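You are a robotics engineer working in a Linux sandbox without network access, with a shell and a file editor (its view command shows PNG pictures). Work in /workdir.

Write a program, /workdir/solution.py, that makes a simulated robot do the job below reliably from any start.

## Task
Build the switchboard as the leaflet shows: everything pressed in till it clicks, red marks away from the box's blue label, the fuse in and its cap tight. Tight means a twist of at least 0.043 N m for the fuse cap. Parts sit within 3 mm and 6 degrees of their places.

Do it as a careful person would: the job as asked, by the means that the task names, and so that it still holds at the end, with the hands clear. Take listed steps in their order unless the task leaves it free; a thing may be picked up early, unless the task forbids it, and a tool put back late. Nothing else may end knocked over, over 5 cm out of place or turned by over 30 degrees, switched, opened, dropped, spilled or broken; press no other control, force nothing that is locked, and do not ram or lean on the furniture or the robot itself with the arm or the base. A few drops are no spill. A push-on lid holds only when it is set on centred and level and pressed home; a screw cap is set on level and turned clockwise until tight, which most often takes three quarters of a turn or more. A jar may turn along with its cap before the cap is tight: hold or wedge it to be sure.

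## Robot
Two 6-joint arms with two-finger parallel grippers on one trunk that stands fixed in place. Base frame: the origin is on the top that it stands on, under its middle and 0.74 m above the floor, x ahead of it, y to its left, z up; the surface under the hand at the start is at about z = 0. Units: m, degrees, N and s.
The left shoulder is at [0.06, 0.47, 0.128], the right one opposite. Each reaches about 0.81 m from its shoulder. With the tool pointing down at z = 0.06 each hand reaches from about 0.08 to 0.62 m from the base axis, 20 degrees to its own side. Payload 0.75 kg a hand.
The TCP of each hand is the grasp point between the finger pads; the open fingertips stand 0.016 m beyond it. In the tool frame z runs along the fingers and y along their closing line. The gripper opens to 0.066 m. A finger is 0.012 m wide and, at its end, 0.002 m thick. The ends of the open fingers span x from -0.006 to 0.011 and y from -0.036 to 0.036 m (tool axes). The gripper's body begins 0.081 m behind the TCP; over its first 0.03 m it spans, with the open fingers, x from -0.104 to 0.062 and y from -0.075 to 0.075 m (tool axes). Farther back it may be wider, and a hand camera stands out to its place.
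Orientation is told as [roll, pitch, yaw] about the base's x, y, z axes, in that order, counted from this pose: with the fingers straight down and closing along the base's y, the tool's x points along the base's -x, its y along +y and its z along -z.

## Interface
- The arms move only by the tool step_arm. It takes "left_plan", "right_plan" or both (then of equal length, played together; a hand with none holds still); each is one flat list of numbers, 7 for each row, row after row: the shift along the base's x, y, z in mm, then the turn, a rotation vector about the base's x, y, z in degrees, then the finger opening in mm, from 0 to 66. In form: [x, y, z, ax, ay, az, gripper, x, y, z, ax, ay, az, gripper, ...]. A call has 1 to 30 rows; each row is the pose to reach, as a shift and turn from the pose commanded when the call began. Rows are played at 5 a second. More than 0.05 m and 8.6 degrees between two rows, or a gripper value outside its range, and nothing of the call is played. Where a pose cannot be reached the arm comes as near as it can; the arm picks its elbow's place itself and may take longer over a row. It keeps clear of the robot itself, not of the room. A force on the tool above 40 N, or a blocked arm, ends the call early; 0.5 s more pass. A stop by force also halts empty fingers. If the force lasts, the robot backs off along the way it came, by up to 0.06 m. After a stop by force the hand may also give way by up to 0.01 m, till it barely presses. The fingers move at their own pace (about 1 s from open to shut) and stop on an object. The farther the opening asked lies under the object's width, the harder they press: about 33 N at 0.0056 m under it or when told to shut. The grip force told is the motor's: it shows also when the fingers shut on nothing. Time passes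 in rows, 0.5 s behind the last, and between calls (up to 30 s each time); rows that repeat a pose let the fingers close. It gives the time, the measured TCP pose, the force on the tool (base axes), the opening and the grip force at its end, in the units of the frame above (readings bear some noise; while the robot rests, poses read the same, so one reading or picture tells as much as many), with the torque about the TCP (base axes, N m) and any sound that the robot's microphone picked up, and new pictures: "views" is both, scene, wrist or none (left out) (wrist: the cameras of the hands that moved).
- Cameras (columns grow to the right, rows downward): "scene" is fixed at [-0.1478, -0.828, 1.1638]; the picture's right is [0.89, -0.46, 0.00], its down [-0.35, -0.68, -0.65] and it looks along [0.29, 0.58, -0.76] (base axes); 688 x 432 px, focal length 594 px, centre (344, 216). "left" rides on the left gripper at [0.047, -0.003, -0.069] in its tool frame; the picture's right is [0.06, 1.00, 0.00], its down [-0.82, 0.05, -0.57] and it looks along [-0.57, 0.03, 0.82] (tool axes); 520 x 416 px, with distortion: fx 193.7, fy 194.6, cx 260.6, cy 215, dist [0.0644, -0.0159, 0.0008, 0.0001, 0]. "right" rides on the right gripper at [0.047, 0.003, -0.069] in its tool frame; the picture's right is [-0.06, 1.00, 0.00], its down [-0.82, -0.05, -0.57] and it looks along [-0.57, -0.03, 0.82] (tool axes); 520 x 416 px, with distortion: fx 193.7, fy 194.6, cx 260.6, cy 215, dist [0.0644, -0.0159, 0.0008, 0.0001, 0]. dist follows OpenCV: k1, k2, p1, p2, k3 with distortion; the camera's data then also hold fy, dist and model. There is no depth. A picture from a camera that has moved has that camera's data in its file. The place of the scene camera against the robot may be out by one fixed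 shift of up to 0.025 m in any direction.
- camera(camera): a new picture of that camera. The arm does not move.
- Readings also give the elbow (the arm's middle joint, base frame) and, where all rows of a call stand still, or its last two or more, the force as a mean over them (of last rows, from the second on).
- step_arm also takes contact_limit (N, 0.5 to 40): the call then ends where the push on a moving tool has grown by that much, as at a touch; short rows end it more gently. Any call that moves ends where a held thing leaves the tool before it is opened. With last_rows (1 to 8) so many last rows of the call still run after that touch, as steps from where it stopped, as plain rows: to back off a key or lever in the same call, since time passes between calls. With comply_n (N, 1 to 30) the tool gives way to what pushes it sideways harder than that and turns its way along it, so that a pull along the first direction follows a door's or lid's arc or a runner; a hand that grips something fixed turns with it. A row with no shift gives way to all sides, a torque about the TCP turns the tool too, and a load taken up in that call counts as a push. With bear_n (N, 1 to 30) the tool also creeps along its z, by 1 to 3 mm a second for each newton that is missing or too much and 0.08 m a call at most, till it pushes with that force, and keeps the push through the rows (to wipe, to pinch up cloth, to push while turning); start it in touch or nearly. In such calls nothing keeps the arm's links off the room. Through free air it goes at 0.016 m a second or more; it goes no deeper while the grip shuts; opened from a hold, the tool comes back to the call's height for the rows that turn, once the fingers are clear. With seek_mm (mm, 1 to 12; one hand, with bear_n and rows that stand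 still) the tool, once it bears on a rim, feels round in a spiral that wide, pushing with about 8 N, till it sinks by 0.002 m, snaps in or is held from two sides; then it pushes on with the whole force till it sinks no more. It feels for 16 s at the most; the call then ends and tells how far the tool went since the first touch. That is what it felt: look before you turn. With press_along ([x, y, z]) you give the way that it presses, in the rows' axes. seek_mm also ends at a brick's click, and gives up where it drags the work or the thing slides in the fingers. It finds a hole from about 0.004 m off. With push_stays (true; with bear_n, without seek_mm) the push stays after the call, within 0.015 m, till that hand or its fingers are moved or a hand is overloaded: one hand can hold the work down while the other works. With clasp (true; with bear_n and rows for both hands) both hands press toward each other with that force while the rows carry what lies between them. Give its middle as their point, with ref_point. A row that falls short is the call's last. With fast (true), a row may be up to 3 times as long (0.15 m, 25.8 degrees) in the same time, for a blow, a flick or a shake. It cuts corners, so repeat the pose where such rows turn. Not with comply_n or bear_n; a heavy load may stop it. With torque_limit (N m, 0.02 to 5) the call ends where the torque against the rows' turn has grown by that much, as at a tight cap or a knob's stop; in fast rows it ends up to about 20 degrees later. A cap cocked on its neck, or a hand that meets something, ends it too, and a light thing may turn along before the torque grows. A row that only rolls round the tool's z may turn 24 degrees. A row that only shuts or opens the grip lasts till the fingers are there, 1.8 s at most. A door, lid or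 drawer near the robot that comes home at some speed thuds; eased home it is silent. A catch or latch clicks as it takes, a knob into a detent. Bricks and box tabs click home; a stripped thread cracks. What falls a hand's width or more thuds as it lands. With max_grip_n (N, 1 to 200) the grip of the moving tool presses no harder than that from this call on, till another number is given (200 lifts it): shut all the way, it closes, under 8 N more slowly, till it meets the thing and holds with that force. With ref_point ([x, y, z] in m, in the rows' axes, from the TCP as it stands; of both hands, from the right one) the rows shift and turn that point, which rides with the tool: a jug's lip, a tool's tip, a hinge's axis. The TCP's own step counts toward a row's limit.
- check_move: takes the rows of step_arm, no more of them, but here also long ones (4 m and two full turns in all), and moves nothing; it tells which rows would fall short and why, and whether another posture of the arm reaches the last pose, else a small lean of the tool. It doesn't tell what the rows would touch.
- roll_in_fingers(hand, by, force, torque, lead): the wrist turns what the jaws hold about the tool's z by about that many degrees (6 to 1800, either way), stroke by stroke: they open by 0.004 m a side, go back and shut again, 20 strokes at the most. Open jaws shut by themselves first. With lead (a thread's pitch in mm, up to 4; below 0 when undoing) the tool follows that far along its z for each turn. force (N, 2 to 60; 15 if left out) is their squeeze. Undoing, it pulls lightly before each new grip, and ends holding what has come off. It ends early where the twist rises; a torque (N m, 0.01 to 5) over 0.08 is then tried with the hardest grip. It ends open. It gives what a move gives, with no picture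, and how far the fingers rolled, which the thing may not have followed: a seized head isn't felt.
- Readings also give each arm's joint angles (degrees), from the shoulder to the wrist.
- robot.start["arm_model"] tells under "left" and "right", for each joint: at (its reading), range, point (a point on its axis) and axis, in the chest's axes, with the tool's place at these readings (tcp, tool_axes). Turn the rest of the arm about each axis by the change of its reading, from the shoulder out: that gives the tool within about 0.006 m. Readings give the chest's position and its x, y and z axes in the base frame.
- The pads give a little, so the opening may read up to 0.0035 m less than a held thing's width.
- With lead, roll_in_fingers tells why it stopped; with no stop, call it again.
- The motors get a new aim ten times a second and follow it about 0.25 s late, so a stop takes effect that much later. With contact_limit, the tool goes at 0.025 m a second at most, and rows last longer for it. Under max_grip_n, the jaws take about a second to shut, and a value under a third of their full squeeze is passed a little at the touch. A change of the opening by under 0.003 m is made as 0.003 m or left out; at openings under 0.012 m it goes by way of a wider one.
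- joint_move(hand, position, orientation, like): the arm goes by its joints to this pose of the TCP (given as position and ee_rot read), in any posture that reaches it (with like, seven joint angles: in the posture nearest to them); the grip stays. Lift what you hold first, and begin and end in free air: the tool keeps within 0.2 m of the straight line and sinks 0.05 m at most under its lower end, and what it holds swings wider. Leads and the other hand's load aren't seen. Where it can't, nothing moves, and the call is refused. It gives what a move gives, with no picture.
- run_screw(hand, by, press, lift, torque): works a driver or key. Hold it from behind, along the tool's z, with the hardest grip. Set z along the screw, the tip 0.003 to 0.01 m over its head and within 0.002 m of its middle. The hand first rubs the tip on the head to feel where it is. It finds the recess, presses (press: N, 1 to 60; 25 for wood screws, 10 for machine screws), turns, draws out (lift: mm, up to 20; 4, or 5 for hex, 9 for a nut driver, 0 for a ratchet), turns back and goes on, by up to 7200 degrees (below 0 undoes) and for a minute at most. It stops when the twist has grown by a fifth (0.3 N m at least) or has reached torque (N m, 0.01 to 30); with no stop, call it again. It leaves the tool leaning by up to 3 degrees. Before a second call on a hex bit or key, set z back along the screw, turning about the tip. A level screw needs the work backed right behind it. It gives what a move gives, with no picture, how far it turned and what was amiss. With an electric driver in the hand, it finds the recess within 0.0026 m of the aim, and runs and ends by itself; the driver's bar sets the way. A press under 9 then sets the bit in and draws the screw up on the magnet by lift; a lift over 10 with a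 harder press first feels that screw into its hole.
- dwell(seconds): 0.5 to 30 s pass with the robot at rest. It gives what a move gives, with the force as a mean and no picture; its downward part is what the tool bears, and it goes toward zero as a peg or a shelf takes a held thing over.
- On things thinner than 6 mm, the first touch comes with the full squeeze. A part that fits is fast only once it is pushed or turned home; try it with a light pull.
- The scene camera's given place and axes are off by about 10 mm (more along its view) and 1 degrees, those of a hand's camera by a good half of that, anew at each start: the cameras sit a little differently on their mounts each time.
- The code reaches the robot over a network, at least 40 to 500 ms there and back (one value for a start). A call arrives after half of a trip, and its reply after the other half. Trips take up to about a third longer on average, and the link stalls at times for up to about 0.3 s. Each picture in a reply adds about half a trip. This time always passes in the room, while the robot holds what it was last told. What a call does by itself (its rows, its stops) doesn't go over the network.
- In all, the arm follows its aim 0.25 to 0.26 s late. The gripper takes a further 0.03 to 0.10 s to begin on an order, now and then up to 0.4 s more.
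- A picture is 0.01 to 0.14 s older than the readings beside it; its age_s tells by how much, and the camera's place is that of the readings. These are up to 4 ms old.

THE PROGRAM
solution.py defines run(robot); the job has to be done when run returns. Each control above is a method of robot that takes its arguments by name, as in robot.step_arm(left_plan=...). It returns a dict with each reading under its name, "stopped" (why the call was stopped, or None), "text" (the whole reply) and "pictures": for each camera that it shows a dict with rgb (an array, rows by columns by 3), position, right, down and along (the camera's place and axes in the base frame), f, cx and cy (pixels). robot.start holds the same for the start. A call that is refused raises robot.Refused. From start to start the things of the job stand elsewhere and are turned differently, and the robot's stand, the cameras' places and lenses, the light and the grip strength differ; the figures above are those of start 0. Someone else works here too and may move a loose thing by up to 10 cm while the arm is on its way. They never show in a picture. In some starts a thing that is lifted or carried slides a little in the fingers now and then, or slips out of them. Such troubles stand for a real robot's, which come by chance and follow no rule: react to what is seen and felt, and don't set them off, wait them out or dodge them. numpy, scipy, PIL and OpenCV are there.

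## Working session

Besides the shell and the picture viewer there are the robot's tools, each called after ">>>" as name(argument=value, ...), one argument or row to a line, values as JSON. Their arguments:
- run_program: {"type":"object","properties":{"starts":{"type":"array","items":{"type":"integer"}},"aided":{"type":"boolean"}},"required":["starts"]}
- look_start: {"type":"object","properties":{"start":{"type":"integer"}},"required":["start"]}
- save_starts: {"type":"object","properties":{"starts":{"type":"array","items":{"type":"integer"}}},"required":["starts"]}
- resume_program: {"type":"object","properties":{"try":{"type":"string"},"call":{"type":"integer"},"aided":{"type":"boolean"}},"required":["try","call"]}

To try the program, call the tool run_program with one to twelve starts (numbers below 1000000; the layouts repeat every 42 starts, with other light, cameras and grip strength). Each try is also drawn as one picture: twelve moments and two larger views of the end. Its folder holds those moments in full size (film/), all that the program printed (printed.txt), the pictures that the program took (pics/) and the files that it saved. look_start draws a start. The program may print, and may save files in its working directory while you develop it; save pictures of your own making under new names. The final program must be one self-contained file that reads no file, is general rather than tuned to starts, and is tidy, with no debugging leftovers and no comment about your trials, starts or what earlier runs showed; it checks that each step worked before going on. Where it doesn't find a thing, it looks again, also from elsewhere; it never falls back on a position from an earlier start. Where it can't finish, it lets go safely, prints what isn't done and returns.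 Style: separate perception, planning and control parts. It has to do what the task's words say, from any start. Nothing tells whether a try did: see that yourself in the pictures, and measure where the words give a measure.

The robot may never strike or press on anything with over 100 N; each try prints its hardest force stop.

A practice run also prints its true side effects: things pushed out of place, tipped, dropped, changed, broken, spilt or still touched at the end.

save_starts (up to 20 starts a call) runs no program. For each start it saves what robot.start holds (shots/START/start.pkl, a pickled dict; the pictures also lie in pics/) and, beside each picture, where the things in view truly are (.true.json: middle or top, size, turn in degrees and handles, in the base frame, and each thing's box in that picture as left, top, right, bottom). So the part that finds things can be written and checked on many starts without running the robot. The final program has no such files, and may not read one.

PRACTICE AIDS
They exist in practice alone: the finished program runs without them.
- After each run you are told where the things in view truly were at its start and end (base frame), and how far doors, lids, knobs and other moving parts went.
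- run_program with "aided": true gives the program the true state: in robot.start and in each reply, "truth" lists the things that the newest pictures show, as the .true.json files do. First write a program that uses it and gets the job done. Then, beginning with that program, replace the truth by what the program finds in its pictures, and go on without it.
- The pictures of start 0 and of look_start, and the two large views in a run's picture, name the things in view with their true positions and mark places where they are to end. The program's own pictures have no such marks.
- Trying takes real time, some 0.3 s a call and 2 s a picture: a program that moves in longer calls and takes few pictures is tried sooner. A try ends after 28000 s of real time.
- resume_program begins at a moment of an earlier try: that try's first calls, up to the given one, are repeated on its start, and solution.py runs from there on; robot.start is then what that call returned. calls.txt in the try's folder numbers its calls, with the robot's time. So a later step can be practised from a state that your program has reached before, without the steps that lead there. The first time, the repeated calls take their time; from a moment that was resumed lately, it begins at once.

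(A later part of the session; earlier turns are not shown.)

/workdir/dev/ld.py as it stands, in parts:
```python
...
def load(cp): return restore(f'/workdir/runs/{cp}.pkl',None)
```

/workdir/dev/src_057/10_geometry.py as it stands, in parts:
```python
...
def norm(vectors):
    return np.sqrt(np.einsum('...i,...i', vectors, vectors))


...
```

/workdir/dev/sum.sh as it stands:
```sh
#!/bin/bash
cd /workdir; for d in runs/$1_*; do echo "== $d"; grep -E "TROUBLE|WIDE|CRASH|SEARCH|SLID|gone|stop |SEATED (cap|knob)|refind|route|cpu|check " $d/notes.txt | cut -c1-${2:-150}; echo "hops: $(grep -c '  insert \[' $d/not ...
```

View /workdir/m1.png

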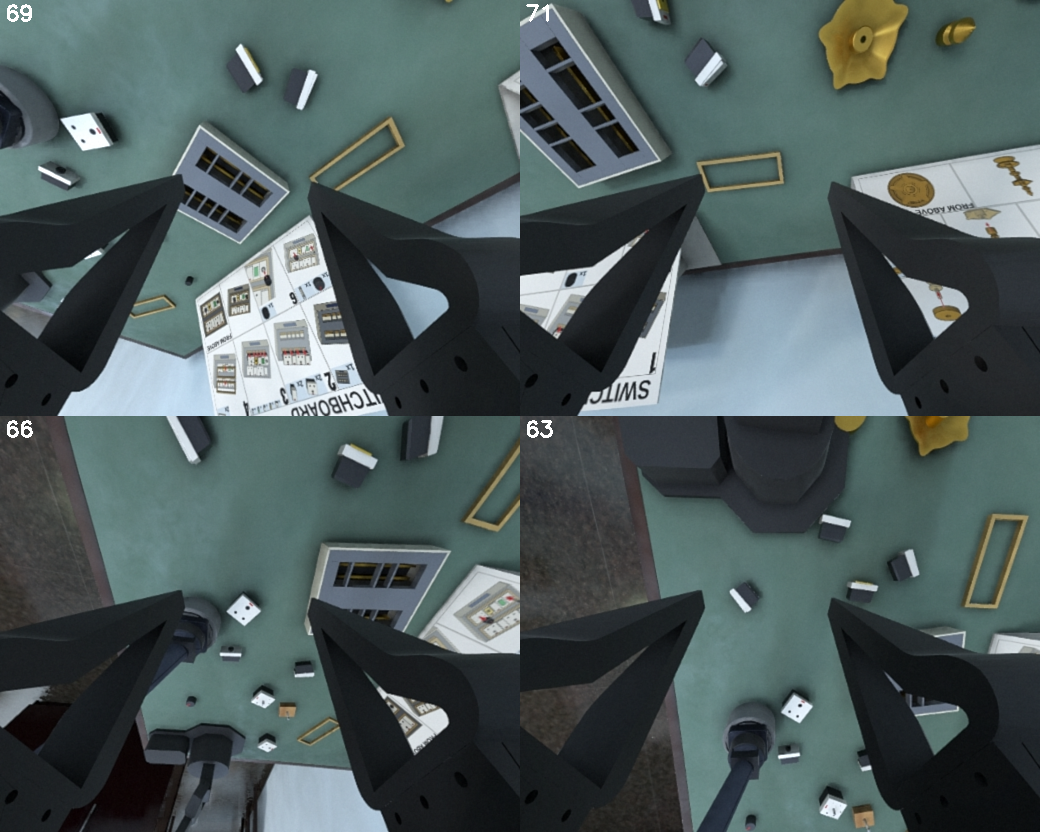

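```bash
cd /workdir; cat > dev/t81.py <<'E'
import cv2,numpy as np,glob,json,re
sift=cv2.SIFT_create(2500,contrastThreshold=0.03)
ref=cv2.resize(cv2.imread('shots/33/pics/000_scene.png')[0:251,50:289],None,fx=2,fy=2,interpolation=cv2.INTER_CUBIC)
kr,dr=sift.detectAndCompute(ref,None); bf=cv2.BFMatcher()
# panel in ref coordinates (montage 220 px -> 478x502)
x0,y0,x1,y1=[int(v) for v in (150/220*478,120/220*502,212/220*478,200/220*502)]
tiles={}
for d in sorted(glob.glob('runs/04[2-4]_*')+glob.glob('runs/05[5-7]_*')):
    lay=int(d.split('start')[1])%42; best=tiles.get(lay,(0,None))
    for f in sorted(glob.glob(d+'/pics/0*.png'))[:36]:
        im=cv2.imread(f); k,de=sift.detectAndCompute(im,None)
        if de is None or len(k)<20: continue
        m=[a for a,b in bf.knnMatch(dr,de,k=2) if a.distance<0.8*b.distance]
        if len(m)<12: continue
        p=np.float32([kr[a.queryIdx].pt for a in m]); q=np.float32([k[a.trainIdx].pt for a in m])
        H,inl=cv2.findHomography(p,q,cv2.RANSAC,3)
        if H is None or inl.sum()<12: continue
        c=cv2.perspectiveTransform(np.float32([[[x0,y0],[x1,y0],[x1,y1],[x0,y1]]]),H)[0]
        t=cv2.warpPerspective(im,H@np.array([[1,0,x0],[0,1,y0],[0,0,1.]])@np.diag([.75,.9,1]),(180,200),flags=cv2.INTER_CUBIC|cv2.WARP_INVERSE_MAP)
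        r=cv2.resize(ref[y0:y1,x0:x1],(180,200)); cc=np.corrcoef(cv2.blur(t,(9,9)).mean(2).ravel(),cv2.blur(r,(9,9)).mean(2).ravel())[0,1]
        sc=cv2.contourArea(c)*max(cc-0.4,0)
        if sc>best[0]: best=(sc,t)
    if best[1] is not None: tiles[lay]=best
ims=[cv2.putText(np.clip(t*(220/np.percentile(t,97)),0,255).astype(np.uint8),str(l),(2,16),0,.6,(0,0,255),2) for l,(s,t) in sorted(tiles.items())]
print(len(ims))
while len(ims)%9: ims.append(ims[0]*0)
cv2.imwrite('m1.png',np.vstack([np.hstack(ims[i:i+9]) for i in range(0,len(ims),9)]))
E
timeout 550 python dev/t81.py 2>/dev/null
```

```text
0
```

View /workdir/m1.png

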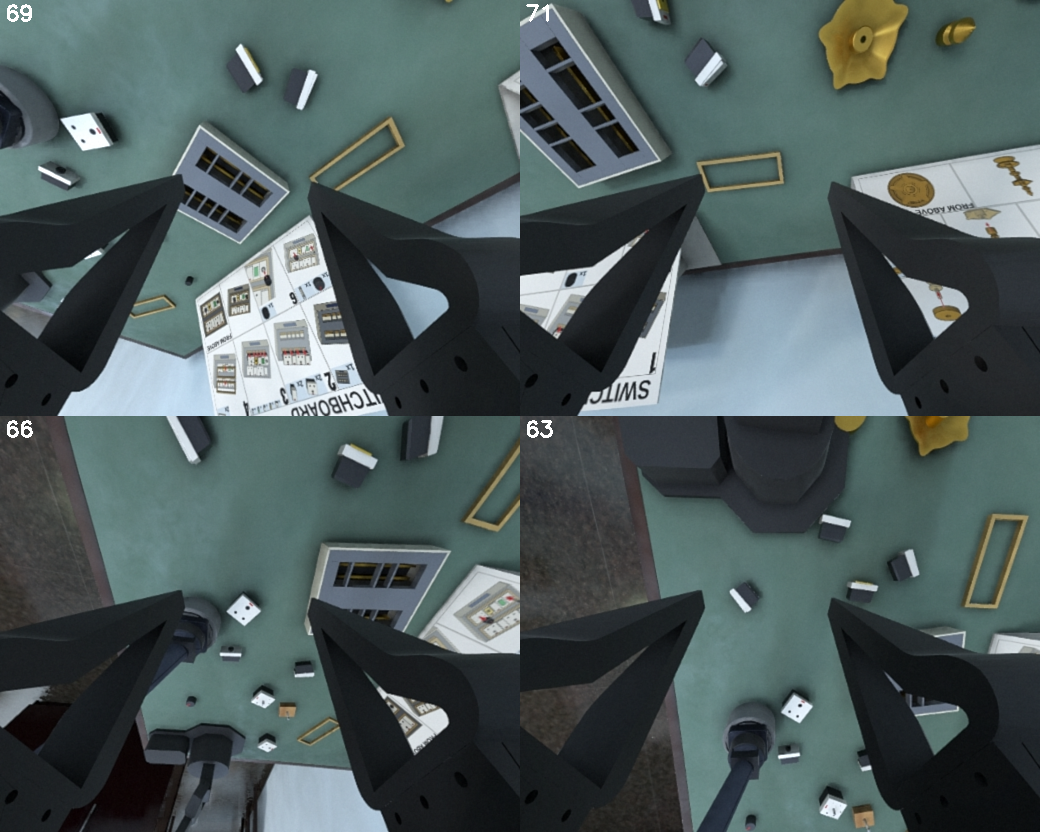

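```bash
cd /workdir; ls runs/057_start370 runs/044_start330; ls runs/057_start370/pics | wc -l;  ls runs/057_start370/pics | head -8; df -h . | tail -1
```

```text
runs/044_start330:
calls.txt
cp_0.pkl
cp_1.pkl
cp_10.pkl
cp_11.pkl
cp_12.pkl
cp_13.pkl
cp_14.pkl
cp_2.pkl
cp_3.pkl
cp_4.pkl
cp_5.pkl
cp_6.pkl
cp_7.pkl
cp_8.pkl
cp_9.pkl
film
film.png
log.pkl
notes.txt
pics
printed.txt
solution.py

runs/057_start370:
calls.txt
cp_0.pkl
cp_1.pkl
cp_10.pkl
cp_11.pkl
cp_12.pkl
cp_13.pkl
cp_14.pkl
cp_2.pkl
cp_3.pkl
cp_4.pkl
cp_5.pkl
cp_6.pkl
cp_7.pkl
cp_8.pkl
cp_9.pkl
film
film.png
log.pkl
notes.txt
pics
printed.txt
solution.py
406
000_left.json
000_left.png
000_right.json
000_right.png
000_scene.json
000_scene.png
002_left.json
002_left.png
/dev/vda        252G   52G   30G  64% /
```

```bash
cd /workdir; python - <<'E'
import json,glob,collections
c=collections.Counter()
for f in glob.glob('shots/*/pics/*.true.json'):
    d=json.load(open(f))
    for k in d: c['top',k]+=1
    for t in d['things']:
        for k in t: c[k]+=1
print(c)
E
sed -i "s/runs\/04\[2-4\]_\*')+glob.glob('runs\/05\[5-7\]_\*')/runs\/057_start370')/; s/        sc=cv2.contourArea/        print(f[-14:],inl.sum(),cc,c.ravel().round()); sc=cv2.contourArea/" dev/t81.py; python dev/t81.py 2>&1 | tail -12
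```

```text
Counter({'name': 2160, 'centre': 2160, 'size': 2160, 'yaw': 2160, 'tilt': 2160, 'foot_top_z': 2160, 'box': 1512, ('top', 'time_s'): 135, ('top', 'things'): 135})
s/092_left.png 61 0.0999735723582468 [231. 287. 186. 251. 220. 179. 270. 203.]
s/096_left.png 57 -0.06434239177551394 [138. 381. 136. 389. 138. 384. 138. 382.]
s/099_left.png 13 -0.011492078523883042 [365. 190. 293. 179. 271. -27. 390. -93.]
0
Traceback (most recent call last):
  File "/workdir/dev/t81.py", line 27, in <module>
    cv2.imwrite('m1.png',np.vstack([np.hstack(ims[i:i+9]) for i in range(0,len(ims),9)]))
                         ~~~~~~~~~^^^^^^^^^^^^^^^^^^^^^^^^^^^^^^^^^^^^^^^^^^^^^^^^^^^^^^
ValueError: need at least one array to concatenate
```

```bash
cd /workdir; cat > dev/t82.py <<'E'
import cv2,numpy as np,glob,json
tiles={}
def leaf(l):
    for f in glob.glob(f'shots/{l}/pics/*.true.json'):
        for t in json.load(open(f))['things']:
            if t['name']=='switchboard leaflet': return t
print(leaf(0))
for d in sorted(glob.glob('runs/04[2-4]_*')+glob.glob('runs/05[5-8]_*')):
    lay=int(d.split('start')[1])%42; t=leaf(lay)
    if not t: continue
    c=np.array(t['centre']); a=np.radians(t['yaw']); right=np.array([np.cos(a),np.sin(a),0]); back=np.array([-np.sin(a),np.cos(a),0])
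    up=(back+1.42*np.array([0,0,1.])); up/=np.linalg.norm(up)
    u,v=np.meshgrid(np.linspace(0.085,0.235,180),np.linspace(-0.01,-0.15,170))
    P=c+u[...,None]*right+v[...,None]*up
    best=tiles.get(lay,(0,None))
    for f in sorted(glob.glob(d+'/pics/*t.json'))[:200]:
        j=json.load(open(f)); R=np.array([j['right'],j['down'],j['along']]); Q=(P-j['position'])@R.T
        if Q[...,2].min()<0.05: continue
        x,y=Q[...,0]/Q[...,2],Q[...,1]/Q[...,2]; r2=x*x+y*y
        if r2.max()>2.5: continue
        g=1+r2*(j['dist'][0]+r2*j['dist'][1]); px=(x*g*j['f']+j['cx']).astype(np.float32); py=(y*g*j['fy']+j['cy']).astype(np.float32)
        if px.min()<0 or py.min()<0 or px.max()>519 or py.max()>415: continue
        side=min(np.hypot(px[0,0]-px[0,-1],py[0,0]-py[0,-1]),np.hypot(px[0,0]-px[-1,0],py[0,0]-py[-1,0]))
        if side<best[0]: continue
        im=cv2.remap(cv2.imread(f[:-4]+'png'),px,py,cv2.INTER_CUBIC)
        sc=side*(1-4*np.mean(im.mean(2)<50))
        if sc>best[0]: best=(sc,im)
    if best[1] is not None: tiles[lay]=best
ims=[cv2.putText(np.clip(t*(230/np.percentile(t,97)),0,255).astype(np.uint8),str(l),(2,16),0,.6,(0,0,255),2) for l,(s,t) in sorted(tiles.items())]
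print(len(ims))
while len(ims)%9: ims.append(ims[0]*0)
cv2.imwrite('m1.png',np.vstack([np.hstack(ims[i:i+9]) for i in range(0,len(ims),9)]))
E
timeout 550 python dev/t82.py
```

```text
None
11
```

```bash
cd /workdir; python - <<'E'
import glob,json
for l in range(42):
    s={(t['name'],tuple(t['centre']),t['yaw'],tuple(t['size'])) for f in glob.glob(f'shots/{l}/pics/*.true.json') for t in json.load(open(f))['things'] if 'leaflet' in t['name']}
    if s: print(l,s)
E
```

```text
2 {('switchboard leaflet', (0.658, -0.119, 0.133), -92.0, (0.42, 0.193, 0.265))}
4 {('switchboard leaflet', (0.563, -0.019, 0.133), -90.0, (0.42, 0.193, 0.265))}
5 {('switchboard leaflet', (0.619, 0.055, 0.133), -90.0, (0.42, 0.193, 0.265))}
6 {('switchboard leaflet', (0.669, -0.095, 0.133), -90.0, (0.42, 0.193, 0.265))}
7 {('switchboard leaflet', (0.606, 0.104, 0.133), -90.0, (0.42, 0.193, 0.265))}
14 {('switchboard leaflet', (0.619, -0.045, 0.133), -90.0, (0.42, 0.193, 0.265))}
15 {('switchboard leaflet', (0.619, -0.095, 0.133), -90.0, (0.42, 0.193, 0.265))}
16 {('switchboard leaflet', (0.619, 0.055, 0.133), -90.0, (0.42, 0.193, 0.265))}
17 {('switchboard leaflet', (0.663, 0.018, 0.133), -90.0, (0.42, 0.193, 0.265))}
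18 {('switchboard leaflet', (0.669, 0.005, 0.133), -90.0, (0.42, 0.193, 0.265))}
21 {('switchboard leaflet', (0.662, 0.051, 0.133), -91.0, (0.42, 0.193, 0.265))}
33 {('switchboard leaflet', (0.619, -0.045, 0.133), -90.0, (0.42, 0.193, 0.265))}
35 {('switchboard leaflet', (0.669, -0.095, 0.133), -90.0, (0.42, 0.193, 0.265))}
40 {('switchboard leaflet', (0.565, 0.011, 0.133), -90.0, (0.42, 0.193, 0.265))}
```

View /workdir/m1.png

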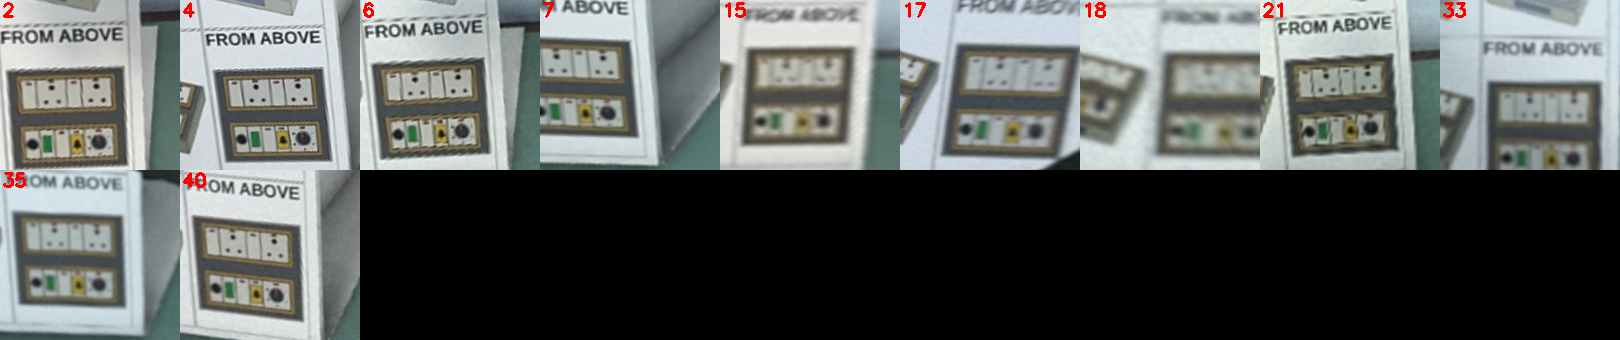

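>>> run_program(
  starts=[383,384,385,386,387,388,389,390,391,392,393,394],
)

```text
start 383: the program ran to its end; ended at 1891 s after 1094 calls; force stops 0; side effects: none; picture: runs/059_start383/film.png
truly, at the start (base frame, m): switchboard box middle [0.353, 0.07, 0.02], turned 175.0 degrees; cartridge fuse middle [0.347, -0.294, 0.021], turned -79.0 degrees; switch module middle [0.291, 0.268, 0.011], turned 0.0 degrees; socket module middle [0.056, -0.309, 0.016], turned 53.0 degrees; switch module middle [0.065, 0.314, 0.011], turned 156.0 degrees; socket module middle [0.159, -0.228, 0.016], turned -155.0 degrees; fuse holder module middle [0.311, 0.393, 0.011], turned -130.0 degrees; pilot light module middle [0.117, 0.041, 0.01], turned 153.0 degrees; switch module middle [0.175, 0.126, 0.011], turned -63.0 degrees; bell push module middle [0.374, 0.405, 0.01], turned 5.0 degrees; fan regulator module middle [0.253, -0.184, 0.021], turned -44.0 degrees; regulator knob middle [0.215, -0.009, 0.008], turned -176.0 degrees; fuse cap middle [0.232, -0.057, 0.009], turned 136.0 degrees; cover frame middle [0.435, 0.261, 0.004], turned 66.0 degrees; cover frame middle [0.408, -0.158, 0.004], turned -143.0 degrees; switchboard leaflet middle [0.619, 0.055, 0.133], turned -90.0 degrees
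truly, at the end (base frame, m): switchboard box middle [0.355, 0.069, 0.02], turned 174.0 degrees; switch module middle [0.407, 0.024, 0.036], turned 174.0 degrees; socket module middle [0.306, 0.035, 0.034], turned 174.0 degrees; switch module middle [0.37, 0.107, 0.035], turned 174.0 degrees; socket module middle [0.373, 0.028, 0.034], turned 174.0 degrees; fuse holder module middle [0.415, 0.102, 0.036], turned 174.0 degrees; pilot light module middle [0.393, 0.105, 0.034], turned -6.0 degrees; switch module middle [0.339, 0.031, 0.036], turned 174.0 degrees; bell push module middle [0.348, 0.109, 0.036], turned 174.0 degrees; fan regulator module middle [0.314, 0.113, 0.039], turned 174.0 degrees; regulator knob middle [0.314, 0.113, 0.058], turned 172.0 degrees; fuse cap middle [0.415, 0.102, 0.058], turned 144.0 degrees; cover frame middle [0.359, 0.108, 0.044], turned -6.0 degrees; cover frame middle [0.351, 0.03, 0.044], turned -6.0 degrees; lamp oil bowl middle [0.33, 0.565, 0.012], turned -90.0 degrees; wide lamp collar middle [0.21, 0.57, 0.006], turned -90.0 degrees

start 384: the program ran to its end; ended at 1725 s after 980 calls; force stops 0; side effects: none; picture: runs/059_start384/film.png
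truly, at the start (base frame, m): switchboard box middle [0.351, -0.047, 0.02], turned 73.0 degrees; switch module middle [0.51, 0.028, 0.011], turned -56.0 degrees; socket module middle [0.344, -0.296, 0.016], turned 8.0 degrees; switch module middle [0.072, 0.117, 0.011], turned -159.0 degrees; socket module middle [0.508, -0.252, 0.016], turned 88.0 degrees; fuse holder module middle [0.334, 0.226, 0.011], turned -177.0 degrees; pilot light module middle [0.195, 0.317, 0.01], turned 161.0 degrees; switch module middle [0.149, 0.052, 0.011], turned 109.0 degrees; bell push module middle [0.312, 0.112, 0.01], turned 58.0 degrees; fan regulator module middle [0.386, -0.199, 0.021], turned 4.0 degrees; regulator knob middle [0.499, -0.151, 0.008], turned -35.0 degrees; fuse cap middle [0.188, -0.182, 0.009], turned -167.0 degrees; cover frame middle [0.489, 0.222, 0.004], turned -157.0 degrees; cover frame middle [0.305, -0.56, 0.004], turned -21.0 degrees; fuse block middle [0.431, -0.404, 0.008], turned -52.0 degrees; lamp oil bowl middle [0.38, 0.415, 0.012], turned -90.0 degrees
truly, at the end (base frame, m): switchboard box middle [0.35, -0.049, 0.02], turned 73.0 degrees; switch module middle [0.296, -0.092, 0.036], turned 73.0 degrees; socket module middle [0.306, -0.06, 0.034], turned 73.0 degrees; switch module middle [0.384, -0.071, 0.036], turned 73.0 degrees; socket module middle [0.325, 0.005, 0.034], turned 73.0 degrees; fuse holder module middle [0.371, -0.114, 0.036], turned 73.0 degrees; pilot light module middle [0.377, -0.093, 0.035], turned 73.0 degrees; switch module middle [0.315, -0.027, 0.035], turned 73.0 degrees; bell push module middle [0.39, -0.05, 0.035], turned 73.0 degrees; fan regulator module middle [0.4, -0.017, 0.039], turned 73.0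 degrees; regulator knob middle [0.4, -0.017, 0.058], turned 73.0 degrees; fuse cap middle [0.371, -0.114, 0.058], turned 119.0 degrees; cover frame middle [0.387, -0.061, 0.044], turned -107.0 degrees; cover frame middle [0.312, -0.038, 0.044], turned 73.0 degrees; long lamp stem middle [0.26, 0.5, 0.04], turned -90.0 degrees; wide lamp collar middle [0.26, 0.42, 0.006], turned -90.0 degrees

start 385: the program ran to its end; ended at 2005 s after 1139 calls; force stops 0; side effects: none; picture: runs/059_start385/film.png
truly, at the start (base frame, m): switchboard box middle [0.29, 0.08, 0.02], turned 103.0 degrees; cartridge fuse middle [0.269, -0.289, 0.021], turned -86.0 degrees; switch module middle [0.406, 0.294, 0.011], turned -167.0 degrees; socket module middle [0.099, -0.237, 0.016], turned 160.0 degrees; switch module middle [0.453, 0.031, 0.011], turned -88.0 degrees; socket module middle [0.117, 0.029, 0.016], turned -32.0 degrees; fuse holder module middle [0.098, 0.254, 0.011], turned 171.0 degrees; pilot light module middle [0.076, 0.131, 0.01], turned -38.0 degrees; switch module middle [0.208, 0.331, 0.011], turned -3.0 degrees; bell push module middle [0.259, 0.27, 0.01], turned 95.0 degrees; fan regulator module middle [0.197, -0.388, 0.021], turned 82.0 degrees; regulator knob middle [0.181, -0.094, 0.008], turned 168.0 degrees; fuse cap middle [0.448, -0.032, 0.009], turned 80.0 degrees; cover frame middle [0.332, 0.427, 0.004], turned 176.0 degrees; cover frame middle [0.529, -0.244, 0.004], turned 166.0 degrees; fuse block middle [0.269, -0.289, 0.008], turned -86.0 degrees
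truly, at the end (base frame, m): switchboard box middle [0.289, 0.082, 0.02], turned 102.0 degrees; switch module middle [0.329, 0.079, 0.035], turned 102.0 degrees; socket module middle [0.241, 0.118, 0.034], turned 102.0 degrees; switch module middle [0.261, 0.019, 0.035], turned 102.0 degrees; socket module middle [0.255, 0.052, 0.034], turned 102.0 degrees; fuse holder module middle [0.338, 0.034, 0.036], turned 101.0 degrees; pilot light module middle [0.333, 0.056, 0.034], turned 102.0 degrees; switch module middle [0.248, 0.085, 0.036], turned 102.0 degrees; bell push module middle [0.324, 0.101, 0.035], turned 101.0 degrees; fan regulator module middle [0.318, 0.134, 0.039], turned 102.0 degrees; regulator knob middle [0.318, 0.134, 0.058], turned 102.0 degrees; fuse cap middle [0.338, 0.034, 0.058], turned 24.0 degrees; cover frame middle [0.327, 0.09, 0.044], turned -78.0 degrees; cover frame middle [0.25, 0.074, 0.044], turned 102.0 degrees; lamp oil bowl middle [0.33, 0.565, 0.012], turned -90.0 degrees; wide lamp collar middle [0.21, 0.57, 0.006], turned -90.0 degrees

start 386: the program ran to its end; ended at 2097 s after 1100 calls; force stops 0; side effects: none; picture: runs/059_start386/film.png
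truly, at the start (base frame, m): switchboard box middle [0.25, -0.169, 0.02], turned -179.0 degrees; switch module middle [0.447, -0.057, 0.011], turned 42.0 degrees; socket module middle [0.46, -0.142, 0.016], turned -97.0 degrees; switch module middle [0.175, -0.019, 0.011], turned 13.0 degrees; socket module middle [0.2, -0.34, 0.016], turned 104.0 degrees; fuse holder module middle [0.199, 0.232, 0.011], turned 23.0 degrees; pilot light module middle [0.438, -0.212, 0.01], turned 135.0 degrees; switch module middle [0.222, 0.088, 0.011], turned 112.0 degrees; bell push module middle [0.367, -0.041, 0.01], turned -113.0 degrees; fan regulator module middle [0.378, -0.293, 0.021], turned -115.0 degrees; regulator knob middle [0.366, -0.558, 0.008], turned 174.0 degrees; fuse cap middle [0.05, -0.194, 0.009], turned 98.0 degrees; cover frame middle [0.397, 0.191, 0.004], turned 89.0 degrees; cover frame middle [0.243, -0.553, 0.004], turned 121.0 degrees; switchboard leaflet middle [0.613, -0.134, 0.133], turned -89.0 degrees; lamp oil bowl middle [0.33, 0.365, 0.012], turned -90.0 degrees
truly, at the end (base frame, m): switchboard box middle [0.251, -0.171, 0.02], turned -179.0 degrees; switch module middle [0.307, -0.21, 0.035], turned -179.0 degrees; socket module middle [0.274, -0.21, 0.034], turned -179.0 degrees; switch module middle [0.261, -0.132, 0.036], turned -179.0 degrees; socket module middle [0.206, -0.211, 0.034], turned -179.0 degrees; fuse holder module middle [0.306, -0.132, 0.036], turned 1.0 degrees; pilot light module middle [0.284, -0.132, 0.035], turned 1.0 degrees; switch module middle [0.24, -0.211, 0.035], turned -179.0 degrees; bell push module middle [0.239, -0.133, 0.035], turned -179.0 degrees; fan regulator module middle [0.205, -0.133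, 0.039], turned -179.0 degrees; regulator knob middle [0.205, -0.133, 0.058], turned -180.0 degrees; fuse cap middle [0.306, -0.132, 0.058], turned -129.0 degrees; cover frame middle [0.25, -0.132, 0.044], turned 1.0 degrees; cover frame middle [0.251, -0.21, 0.044], turned 1.0 degrees; long lamp stem middle [0.21, 0.45, 0.04], turned -90.0 degrees; lamp finial middle [0.35, 0.475, 0.024], turned -90.0 degrees

start 387: the program ran to its end; ended at 2000 s after 1115 calls; force stops 0; side effects: none; picture: runs/059_start387/film.png
truly, at the start (base frame, m): switchboard box middle [0.27, -0.032, 0.02], turned 105.0 degrees; cartridge fuse middle [0.286, -0.326, 0.021], turned -111.0 degrees; switch module middle [0.427, -0.026, 0.011], turned -58.0 degrees; socket module middle [0.098, -0.21, 0.016], turned 173.0 degrees; switch module middle [0.035, 0.112, 0.011], turned -16.0 degrees; socket module middle [0.224, -0.446, 0.016], turned 21.0 degrees; fuse holder module middle [0.047, 0.193, 0.011], turned -92.0 degrees; pilot light module middle [0.468, 0.045, 0.01], turned 159.0 degrees; switch module middle [0.11, 0.02, 0.011], turned -103.0 degrees; bell push module middle [0.334, 0.22, 0.01], turned 118.0 degrees; fan regulator module middle [0.423, -0.165, 0.021], turned 67.0 degrees; regulator knob middle [0.226, -0.306, 0.008], turned 85.0 degrees; fuse cap middle [0.191, -0.22, 0.009], turned 90.0 degrees; cover frame middle [0.51, 0.271, 0.004], turned 4.0 degrees; cover frame middle [0.414, -0.388, 0.004], turned 144.0 degrees; fuse block middle [0.286, -0.326, 0.008], turned -111.0 degrees
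truly, at the end (base frame, m): switchboard box middle [0.27, -0.034, 0.02], turned 105.0 degrees; cartridge fuse middle [0.322, -0.078, 0.045], turned 108.0 degrees; switch module middle [0.246, -0.099, 0.036], turned 105.0 degrees; socket module middle [0.238, -0.066, 0.034], turned 105.0 degrees; switch module middle [0.31, -0.035, 0.035], turned 105.0 degrees; socket module middle [0.22, -0.001, 0.034], turned 105.0 degrees; fuse holder module middle [0.321, -0.079, 0.036], turned 105.0 degrees; pilot light module middle [0.316, -0.057, 0.034], turned -75.0 degrees; switch module middle [0.229, -0.033, 0.036], turned 105.0 degrees; bell push module middle [0.304, -0.013, 0.035], turned 105.0 degrees; fan regulator module middle [0.296, 0.019, 0.039], turned 105.0 degrees; regulator knob middle [0.296, 0.019, 0.058], turned 103.0 degrees; fuse cap middle [0.321, -0.079, 0.058], turned 21.0 degrees; cover frame middle [0.307, -0.024, 0.044], turned -75.0 degrees; cover frame middle [0.232, -0.044, 0.044], turned 105.0 degrees; lamp oil bowl middle [0.33, 0.465, 0.012], turned -90.0 degrees

start 388: the program ran to its end; ended at 2245 s after 1090 calls; force stops 0; side effects: none; picture: runs/059_start388/film.png
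truly, at the start (base frame, m): switchboard box middle [0.389, -0.02, 0.02], turned 3.0 degrees; cartridge fuse middle [0.227, -0.185, 0.021], turned -106.0 degrees; switch module middle [0.327, 0.322, 0.011], turned -91.0 degrees; socket module middle [0.115, -0.084, 0.016], turned 28.0 degrees; switch module middle [0.426, 0.391, 0.011], turned -166.0 degrees; socket module middle [0.467, -0.185, 0.016], turned 129.0 degrees; fuse holder module middle [0.513, 0.154, 0.011], turned -7.0 degrees; pilot light module middle [0.541, 0.032, 0.01], turned 11.0 degrees; switch module middle [0.307, 0.238, 0.011], turned -29.0 degrees; bell push module middle [0.13, 0.123, 0.01], turned 15.0 degrees; fan regulator module middle [0.475, -0.373, 0.021], turned 35.0 degrees; regulator knob middle [0.214, 0.026, 0.008], turned 79.0 degrees; fuse cap middle [0.19, -0.036, 0.009], turned -70.0 degrees; cover frame middle [0.502, 0.283, 0.004], turned 89.0 degrees; cover frame middle [0.282, -0.462, 0.004], turned 176.0 degrees; fuse block middle [0.227, -0.185, 0.008], turned -106.0 degrees
truly, at the end (base frame, m): switchboard box middle [0.389, -0.02, 0.02], turned 3.0 degrees; switch module middle [0.399, 0.019, 0.036], turned 3.0 degrees; socket module middle [0.432, 0.021, 0.034], turned 3.0 degrees; switch module middle [0.379, -0.059, 0.036], turned 2.0 degrees; socket module middle [0.365, 0.018, 0.034], turned 2.0 degrees; fuse holder module middle [0.335, -0.062, 0.036], turned 2.0 degrees; pilot light module middle [0.357, -0.061, 0.034], turned -177.0 degrees; switch module middle [0.331, 0.017, 0.035], turned 2.0 degrees; bell push module middle [0.402, -0.059, 0.035], turned 2.0 degrees; fan regulator module middle [0.436, -0.057, 0.039], turned 3.0 degrees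; regulator knob middle [0.436, -0.057, 0.058], turned 3.0 degrees; fuse cap middle [0.335, -0.062, 0.058], turned -124.0 degrees; cover frame middle [0.391, -0.059, 0.044], turned 2.0 degrees; cover frame middle [0.387, 0.019, 0.044], turned 3.0 degrees; wide lamp collar middle [0.26, 0.52, 0.006], turned -90.0 degrees; long lamp stem middle [0.26, 0.6, 0.04], turned -90.0 degrees

start 389: the program ran to its end; ended at 1756 s after 1082 calls; force stops 0; side effects: none; picture: runs/059_start389/film.png
truly, at the start (base frame, m): switchboard box middle [0.357, 0.025, 0.02], turned 176.0 degrees; cartridge fuse middle [0.265, -0.239, 0.021], turned -126.0 degrees; switch module middle [0.327, 0.169, 0.011], turned -9.0 degrees; socket module middle [0.138, -0.052, 0.016], turned 64.0 degrees; switch module middle [0.205, 0.376, 0.011], turned 102.0 degrees; socket module middle [0.119, -0.178, 0.016], turned 136.0 degrees; fuse holder module middle [0.5, 0.01, 0.011], turned 62.0 degrees; pilot light module middle [0.41, 0.19, 0.01], turned 93.0 degrees; switch module middle [0.511, 0.138, 0.011], turned -96.0 degrees; bell push module middle [0.453, 0.253, 0.01], turned 33.0 degrees; fan regulator module middle [0.287, -0.137, 0.021], turned -86.0 degrees; regulator knob middle [0.259, 0.244, 0.008], turned 75.0 degrees; fuse cap middle [0.437, -0.318, 0.009], turned 132.0 degrees; cover frame middle [0.401, 0.378, 0.004], turned 97.0 degrees; cover frame middle [0.464, -0.168, 0.004], turned -67.0 degrees; fuse block middle [0.265, -0.239, 0.008], turned -126.0 degrees
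truly, at the end (base frame, m): switchboard box middle [0.358, 0.027, 0.02], turned 176.0 degrees; switch module middle [0.411, -0.016, 0.035], turned 176.0 degrees; socket module middle [0.378, -0.013, 0.034], turned 176.0 degrees; switch module middle [0.372, 0.065, 0.036], turned 176.0 degrees; socket module middle [0.31, -0.009, 0.034], turned 176.0 degrees; fuse holder module middle [0.417, 0.063, 0.036], turned -4.0 degrees; pilot light module middle [0.394, 0.064, 0.034], turned -4.0 degrees; switch module middle [0.344, -0.011, 0.035], turned 176.0 degrees; bell push module middle [0.349, 0.067, 0.035], turned 176.0 degrees; fan regulator module middle [0.316, 0.069, 0.039], turned 176.0 degrees; regulator knob middle [0.316, 0.069, 0.058], turned 174.0 degrees; fuse cap middle [0.417, 0.063, 0.058], turned 13.0 degrees; cover frame middle [0.361, 0.066, 0.044], turned -4.0 degrees; cover frame middle [0.355, -0.012, 0.044], turned 176.0 degrees; wide lamp collar middle [0.26, 0.57, 0.006], turned -90.0 degrees; long lamp stem middle [0.26, 0.65, 0.04], turned -90.0 degrees

start 390: the program ran to its end; ended at 1857 s after 1082 calls; force stops 0; side effects: none; picture: runs/059_start390/film.png
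truly, at the start (base frame, m): switchboard box middle [0.25, 0.005, 0.02], turned -90.0 degrees; cartridge fuse middle [0.195, -0.354, 0.021], turned -66.0 degrees; switch module middle [0.101, 0.127, 0.011], turned 12.0 degrees; socket module middle [0.136, -0.269, 0.016], turned 51.0 degrees; switch module middle [0.26, 0.156, 0.011], turned -11.0 degrees; socket module middle [0.203, -0.18, 0.016], turned 48.0 degrees; fuse holder module middle [0.213, 0.39, 0.011], turned 74.0 degrees; pilot light module middle [0.392, 0.014, 0.01], turned -76.0 degrees; switch module middle [0.199, 0.3, 0.011], turned -65.0 degrees; bell push module middle [0.17, 0.209, 0.01], turned -150.0 degrees; fan regulator module middle [0.346, -0.359, 0.021], turned 141.0 degrees; regulator knob middle [0.4, 0.082, 0.008], turned 136.0 degrees; fuse cap middle [0.101, -0.348, 0.009], turned -153.0 degrees; cover frame middle [0.318, 0.298, 0.004], turned 76.0 degrees; cover frame middle [0.396, -0.138, 0.004], turned -85.0 degrees; switchboard leaflet middle [0.569, 0.005, 0.133], turned -90.0 degrees
truly, at the end (base frame, m): switchboard box middle [0.248, 0.004, 0.02], turned -89.0 degrees; switch module middle [0.209, 0.015, 0.036], turned -89.0 degrees; socket module middle [0.288, -0.041, 0.034], turned -89.0 degrees; switch module middle [0.286, 0.06, 0.035], turned -90.0 degrees; socket module middle [0.287, 0.027, 0.034], turned -89.0 degrees; fuse holder module middle [0.208, 0.06, 0.036], turned 90.0 degrees; pilot light module middle [0.208, 0.037, 0.035], turned 91.0 degrees; switch module middle [0.287, -0.007, 0.036], turned -89.0 degrees; bell push module middle [0.209, -0.008, 0.035], turned -89.0 degrees; fan regulator module middle [0.21, -0.042, 0.039], turned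 -89.0 degrees; regulator knob middle [0.21, -0.042, 0.058], turned -91.0 degrees; fuse cap middle [0.208, 0.06, 0.058], turned 13.0 degrees; cover frame middle [0.209, 0.003, 0.044], turned -89.0 degrees; cover frame middle [0.287, 0.004, 0.044], turned 91.0 degrees; lamp oil bowl middle [0.28, 0.515, 0.012], turned -90.0 degrees; lamp finial middle [0.3, 0.625, 0.024], turned -90.0 degrees

start 391: the program ran to its end; ended at 2115 s after 1293 calls; force stops 0; side effects: none; picture: runs/059_start391/film.png
truly, at the start (base frame, m): switchboard box middle [0.416, 0.098, 0.02], turned -15.0 degrees; cartridge fuse middle [0.376, -0.28, 0.021], turned -117.0 degrees; switch module middle [0.39, 0.245, 0.011], turned -136.0 degrees; socket module middle [0.466, -0.08, 0.016], turned -129.0 degrees; switch module middle [0.159, 0.251, 0.011], turned 22.0 degrees; socket module middle [0.221, -0.301, 0.016], turned 155.0 degrees; fuse holder module middle [0.374, 0.347, 0.011], turned 76.0 degrees; pilot light module middle [0.23, 0.248, 0.01], turned -171.0 degrees; switch module middle [0.263, 0.003, 0.011], turned 134.0 degrees; bell push module middle [0.226, 0.431, 0.01], turned 170.0 degrees; fan regulator module middle [0.373, -0.185, 0.021], turned 98.0 degrees; regulator knob middle [0.341, -0.114, 0.008], turned 51.0 degrees; fuse cap middle [0.348, -0.365, 0.009], turned 158.0 degrees; cover frame middle [0.496, 0.362, 0.004], turned 68.0 degrees; cover frame middle [0.474, -0.252, 0.004], turned -90.0 degrees; lamp oil bowl middle [0.38, 0.515, 0.012], turned -90.0 degrees
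truly, at the end (base frame, m): switchboard box middle [0.415, 0.098, 0.02], turned -16.0 degrees; switch module middle [0.372, 0.151, 0.035], turned -16.0 degrees; socket module middle [0.404, 0.142, 0.034], turned -16.0 degrees; switch module middle [0.393, 0.064, 0.036], turned -16.0 degrees; socket module middle [0.469, 0.123, 0.034], turned -16.0 degrees; fuse holder module middle [0.35, 0.077, 0.036], turned 164.0 degrees; pilot light module middle [0.372, 0.07, 0.034], turned 164.0 degrees; switch module middle [0.437, 0.132, 0.035], turned -16.0 degrees; bell push module middle [0.415, 0.058, 0.035], turned -16.0 degrees; fan regulator module middle [0.447, 0.048, 0.039], turned -16.0 degrees; regulator knob middle [0.447, 0.048, 0.058], turned -16.0 degrees; fuse cap middle [0.35, 0.077, 0.058], turned 118.0 degrees; cover frame middle [0.404, 0.06, 0.044], turned 164.0 degrees; cover frame middle [0.426, 0.135, 0.044], turned -16.0 degrees; wide lamp collar middle [0.26, 0.52, 0.006], turned -90.0 degrees; long lamp stem middle [0.26, 0.6, 0.04], turned -90.0 degrees

start 392: the program ran to its end; ended at 1831 s after 1008 calls; force stops 0; side effects: none; picture: runs/059_start392/film.png
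truly, at the start (base frame, m): switchboard box middle [0.29, -0.019, 0.02], turned 83.0 degrees; switch module middle [0.47, 0.103, 0.011], turned 9.0 degrees; socket module middle [0.381, 0.12, 0.016], turned -175.0 degrees; switch module middle [0.283, 0.224, 0.011], turned 121.0 degrees; socket module middle [0.451, -0.151, 0.016], turned -131.0 degrees; fuse holder module middle [0.13, -0.008, 0.011], turned 8.0 degrees; pilot light module middle [0.232, 0.122, 0.01], turned -61.0 degrees; switch module middle [0.142, 0.188, 0.011], turned -46.0 degrees; bell push module middle [0.143, 0.118, 0.01], turned -118.0 degrees; fan regulator module middle [0.085, -0.35, 0.021], turned -86.0 degrees; regulator knob middle [0.469, -0.078, 0.008], turned 125.0 degrees; fuse cap middle [0.299, -0.459, 0.009], turned -62.0 degrees; cover frame middle [0.405, 0.266, 0.004], turned 72.0 degrees; cover frame middle [0.322, -0.293, 0.004], turned -74.0 degrees; switchboard leaflet middle [0.619, -0.045, 0.133], turned -90.0 degrees; fuse block middle [0.195, -0.248, 0.008], turned -67.0 degrees
truly, at the end (base frame, m): switchboard box middle [0.291, -0.021, 0.02], turned 80.0 degrees; switch module middle [0.243, -0.07, 0.035], turned 80.0 degrees; socket module middle [0.249, -0.037, 0.034], turned 80.0 degrees; switch module middle [0.255, -0.004, 0.035], turned 80.0 degrees; socket module middle [0.26, 0.03, 0.034], turned 81.0 degrees; fuse holder module middle [0.32, -0.083, 0.036], turned -100.0 degrees; pilot light module middle [0.324, -0.061, 0.034], turned 80.0 degrees; switch module middle [0.328, -0.039, 0.036], turned 80.0 degrees; bell push module middle [0.331, -0.017, 0.035], turned 81.0 degrees; fan regulator module middle [0.337, 0.016, 0.039], turned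 80.0 degrees; regulator knob middle [0.337, 0.016, 0.058], turned 79.0 degrees; fuse cap middle [0.32, -0.083, 0.058], turned -124.0 degrees; cover frame middle [0.33, -0.028, 0.044], turned 80.0 degrees; cover frame middle [0.253, -0.015, 0.044], turned 80.0 degrees; long lamp stem middle [0.21, 0.55, 0.04], turned -90.0 degrees; lamp oil bowl middle [0.33, 0.465, 0.012], turned -90.0 degrees

start 393: the program ran to its end; ended at 1807 s after 973 calls; force stops 0; side effects: none; picture: runs/059_start393/film.png
truly, at the start (base frame, m): switchboard box middle [0.278, -0.103, 0.02], turned 94.0 degrees; cartridge fuse middle [0.394, -0.4, 0.021], turned -119.0 degrees; switch module middle [0.466, 0.087, 0.011], turned 60.0 degrees; socket module middle [0.109, -0.106, 0.016], turned 0.0 degrees; switch module middle [0.147, -0.046, 0.011], turned 178.0 degrees; socket module middle [0.416, -0.204, 0.016], turned 160.0 degrees; fuse holder module middle [0.336, 0.26, 0.011], turned 149.0 degrees; pilot light module middle [0.126, 0.168, 0.01], turned 154.0 degrees; switch module middle [0.386, 0.039, 0.011], turned -55.0 degrees; bell push module middle [0.204, 0.157, 0.01], turned 33.0 degrees; fan regulator module middle [0.299, -0.34, 0.021], turned -108.0 degrees; regulator knob middle [0.419, -0.089, 0.008], turned 137.0 degrees; fuse cap middle [0.221, -0.448, 0.009], turned -18.0 degrees; cover frame middle [0.462, 0.215, 0.004], turned -71.0 degrees; cover frame middle [0.134, -0.283, 0.004], turned -85.0 degrees; fuse block middle [0.394, -0.4, 0.008], turned -119.0 degrees
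truly, at the end (base frame, m): switchboard box middle [0.276, -0.108, 0.02], turned 92.0 degrees; cartridge fuse middle [0.317, -0.164, 0.045], turned -83.0 degrees; switch module middle [0.236, -0.099, 0.036], turned 92.0 degrees; socket module middle [0.235, -0.065, 0.034], turned 92.0 degrees; switch module middle [0.315, -0.118, 0.035], turned 92.0 degrees; socket module middle [0.238, -0.132, 0.034], turned 92.0 degrees; fuse holder module middle [0.317, -0.163, 0.036], turned -88.0 degrees; pilot light module middle [0.316, -0.141, 0.034], turned -88.0 degrees; switch module middle [0.239, -0.166, 0.035], turned 92.0 degrees; bell push module middle [0.314, -0.096, 0.035], turned 92.0 degrees; fan regulator module middle [0.313, -0.062, 0.039], turned 92.0 degrees; regulator knob middle [0.313, -0.062, 0.058], turned 91.0 degrees; fuse cap middle [0.317, -0.163, 0.058], turned 178.0 degrees; cover frame middle [0.237, -0.11, 0.044], turned -88.0 degrees; cover frame middle [0.315, -0.107, 0.044], turned -88.0 degrees; long lamp stem middle [0.21, 0.5, 0.04], turned -90.0 degrees

start 394: the program ran to its end; ended at 2193 s after 1280 calls; force stops 0; side effects: none; picture: runs/059_start394/film.png
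truly, at the start (base frame, m): switchboard box middle [0.3, 0.055, 0.02], turned -90.0 degrees; cartridge fuse middle [0.299, -0.305, 0.021], turned -97.0 degrees; switch module middle [0.173, 0.089, 0.011], turned -138.0 degrees; socket module middle [0.028, -0.295, 0.016], turned 90.0 degrees; switch module middle [0.416, 0.101, 0.011], turned 49.0 degrees; socket module middle [0.473, -0.107, 0.016], turned -157.0 degrees; fuse holder module middle [0.25, 0.346, 0.011], turned -57.0 degrees; pilot light module middle [0.448, 0.211, 0.01], turned 107.0 degrees; switch module middle [0.067, 0.162, 0.011], turned -136.0 degrees; bell push module middle [0.313, 0.2, 0.01], turned -40.0 degrees; fan regulator module middle [0.203, -0.076, 0.021], turned -89.0 degrees; regulator knob middle [0.199, -0.225, 0.008], turned 175.0 degrees; fuse cap middle [0.457, 0.002, 0.009], turned -144.0 degrees; cover frame middle [0.369, 0.387, 0.004], turned 54.0 degrees; cover frame middle [0.491, -0.264, 0.004], turned -9.0 degrees; fuse block middle [0.299, -0.305, 0.008], turned -97.0 degrees
truly, at the end (base frame, m): switchboard box middle [0.298, 0.055, 0.02], turned -90.0 degrees; switch module middle [0.337, 0.111, 0.036], turned -90.0 degrees; socket module middle [0.337, 0.01, 0.034], turned -90.0 degrees; switch module middle [0.337, 0.043, 0.036], turned -90.0 degrees; socket module middle [0.337, 0.077, 0.034], turned -90.0 degrees; fuse holder module middle [0.259, 0.111, 0.036], turned -90.0 degrees; pilot light module middle [0.259, 0.089, 0.034], turned 90.0 degrees; switch module middle [0.259, 0.066, 0.036], turned -90.0 degrees; bell push module middle [0.258, 0.044, 0.035], turned -90.0 degrees; fan regulator module middle [0.259, 0.01, 0.039], turned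 -90.0 degrees; regulator knob middle [0.259, 0.01, 0.058], turned -91.0 degrees; fuse cap middle [0.259, 0.111, 0.058], turned -3.0 degrees; cover frame middle [0.337, 0.055, 0.044], turned -90.0 degrees; cover frame middle [0.259, 0.055, 0.044], turned 90.0 degrees; lamp oil bowl middle [0.33, 0.565, 0.012], turned -90.0 degrees; wide lamp collar middle [0.21, 0.57, 0.006], turned -90.0 degrees
```

```bash
cd /workdir; dev/sum.sh 059 | grep "==\|TROUBLE\|SEARCH\|CRASH\|UTC"; cat runs/059_*/printed.txt | head; grep -h "twist" runs/059_*/notes.txt | awk '{print}' | tail -30 | cut -c1-90
```

```text
== runs/059_start383
== runs/059_start384
== runs/059_start385
[97 p36] TROUBLE the switch slipped out of the fingers
[97 p36]   SEARCH switch [462.25 181.94   0.  ] [[455.0, 41.0, 22.0]]
== runs/059_start386
== runs/059_start387
[116 p38] TROUBLE the switch is not where or what it seemed
[215 p61] TROUBLE the socket slipped out of the fingers
[215 p61]   SEARCH socket [ 268.58 -399.04    0.  ] [[562.0, -174.0, 22.0], [-82.0, 33.0, 22.0], [231.0, -442.0, 22.0], [420.0, -13.0, 22.0], [357.0, 
[418 p99] TROUBLE the hand could not get down to the fuse holder
== runs/059_start388
[157 p48] TROUBLE the socket slipped out of the fingers
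[157 p48]   SEARCH socket [231.15 -52.96   0.  ] [[112.0, -77.0, 22.0], [610.0, -126.0, 22.0], [300.0, 246.0, 22.0], [-42.0, 340.0, 12.0], [-57.0, 72.
[692 p155] TROUBLE the frame is not where or what it seemed
[705 p158] TROUBLE the frame slipped out of the fingers
[705 p158]   SEARCH frame [407.25 129.36   0.  ] [[568.0, -66.0, 16.0], [127.0, 119.0, 19.0], [532.0, 27.0, 22.0], [491.0, 286.0, 11.0], [396.0, 475.0
[773 p173] TROUBLE the frame slipped out of the fingers
[773 p173]   SEARCH frame [394.15 -60.94   0.  ] [[568.0, -66.0, 16.0], [569.0, 84.0, 19.0], [294.0, -575.0, 17.0], [127.0, 119.0, 19.0], [532.0, 27.0
== runs/059_start389
== runs/059_start390
[511 p122] TROUBLE the switch is not where or what it seemed
[846 p185] TROUBLE the hand could not get down to the fuse cap
== runs/059_start391
[330 p80] TROUBLE the socket is not where or what it seemed
[331 p80]   SEARCH socket [120.1 -79.3   0. ] [[562.0, 83.0, 22.0], [564.0, -152.0, 22.0], [-54.0, 135.0, 12.0], [94.0, -47.0, 17.0], [223.0, -298.0, 
[522 p115] TROUBLE the pilot light slipped out of the fingers
[523 p115]   SEARCH pilot light [114.17  25.92   0.  ] [[562.0, 83.0, 22.0], [-46.0, -153.0, 15.0], [564.0, -152.0, 22.0], [92.0, -43.0, 19.0], [-54.0
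[549 p116] TROUBLE the right arm was stopped on its way
== runs/059_start392
== runs/059_start393
[648 p146] TROUBLE the frame is not where or what it seemed
== runs/059_start394
[762 p171] TROUBLE the frame is not where or what it seemed
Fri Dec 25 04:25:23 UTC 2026
[997 p211]    twist 88 0.01 0.01 0.06 box -0.10
[1004 p212]    twist 96 -0.02 0.01 0.06 box -0.09
[1014 p213]    twist 128 -0.04 0.01 0.06 box 0.03
[1021 p214]    twist 136 -0.04 0.01 0.06 box 0.05
[1031 p215]    twist 168 0.02 0.01 0.06 box -0.10
[1038 p216]    twist 176 0.01 0.01 0.06 box -0.04
[1045 p217]    twist 184 0.02 0.01 0.06 box 0.05
[1052 p218]    twist 192 0.00 0.01 0.06 box -0.00
[1059 p219]    twist 200 0.02 0.01 0.06 box -0.06
[1066 p220]    twist 208 0.05 0.01 0.06 box 0.05
[1073 p221]    twist 216 0.02 0.01 0.06 box 0.02
[1080 p222]    twist 224 0.03 0.01 0.06 box 0.14
[1087 p223]    twist 232 0.03 0.01 0.06 box -0.03
[1094 p224]    twist 240 0.02 0.01 0.06 box 0.04
[1101 p225]    twist 248 0.04 0.01 0.06 box 0.11
[1108 p226]    twist 256 0.02 0.01 0.06 box -0.08
[1115 p227]    twist 264 0.01 0.01 0.06 box 0.06
[1122 p228]    twist 272 0.00 0.01 0.06 box 0.06
[1129 p229]    twist 280 0.01 0.01 0.06 box 0.01
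[1136 p230]    twist 288 0.02 0.01 0.06 box -0.03
[1143 p231]    twist 296 0.01 0.01 0.06 box -0.17
[1150 p232]    twist 304 -0.01 0.01 0.06 box 0.19
[1157 p233]    twist 312 -0.01 0.01 0.06 box -0.04
[1164 p234]    twist 320 -0.01 0.02 0.06 box -0.11
[1171 p235]    twist 328 -0.01 0.01 0.06 box -0.03
[1215 p238]    twist 536 0.03 0.01 0.00 box -0.03
[1226 p239]    twist 576 0.02 0.02 0.00 box 0.13
[1259 p242]    twist 704 0.05 0.02 0.00 box -0.16
[1267 p243]    twist 720 0.07 0.02 0.00 box 0.10
[1274 p244]    twist 728 0.20 0.02 0.00 box 0.31
```

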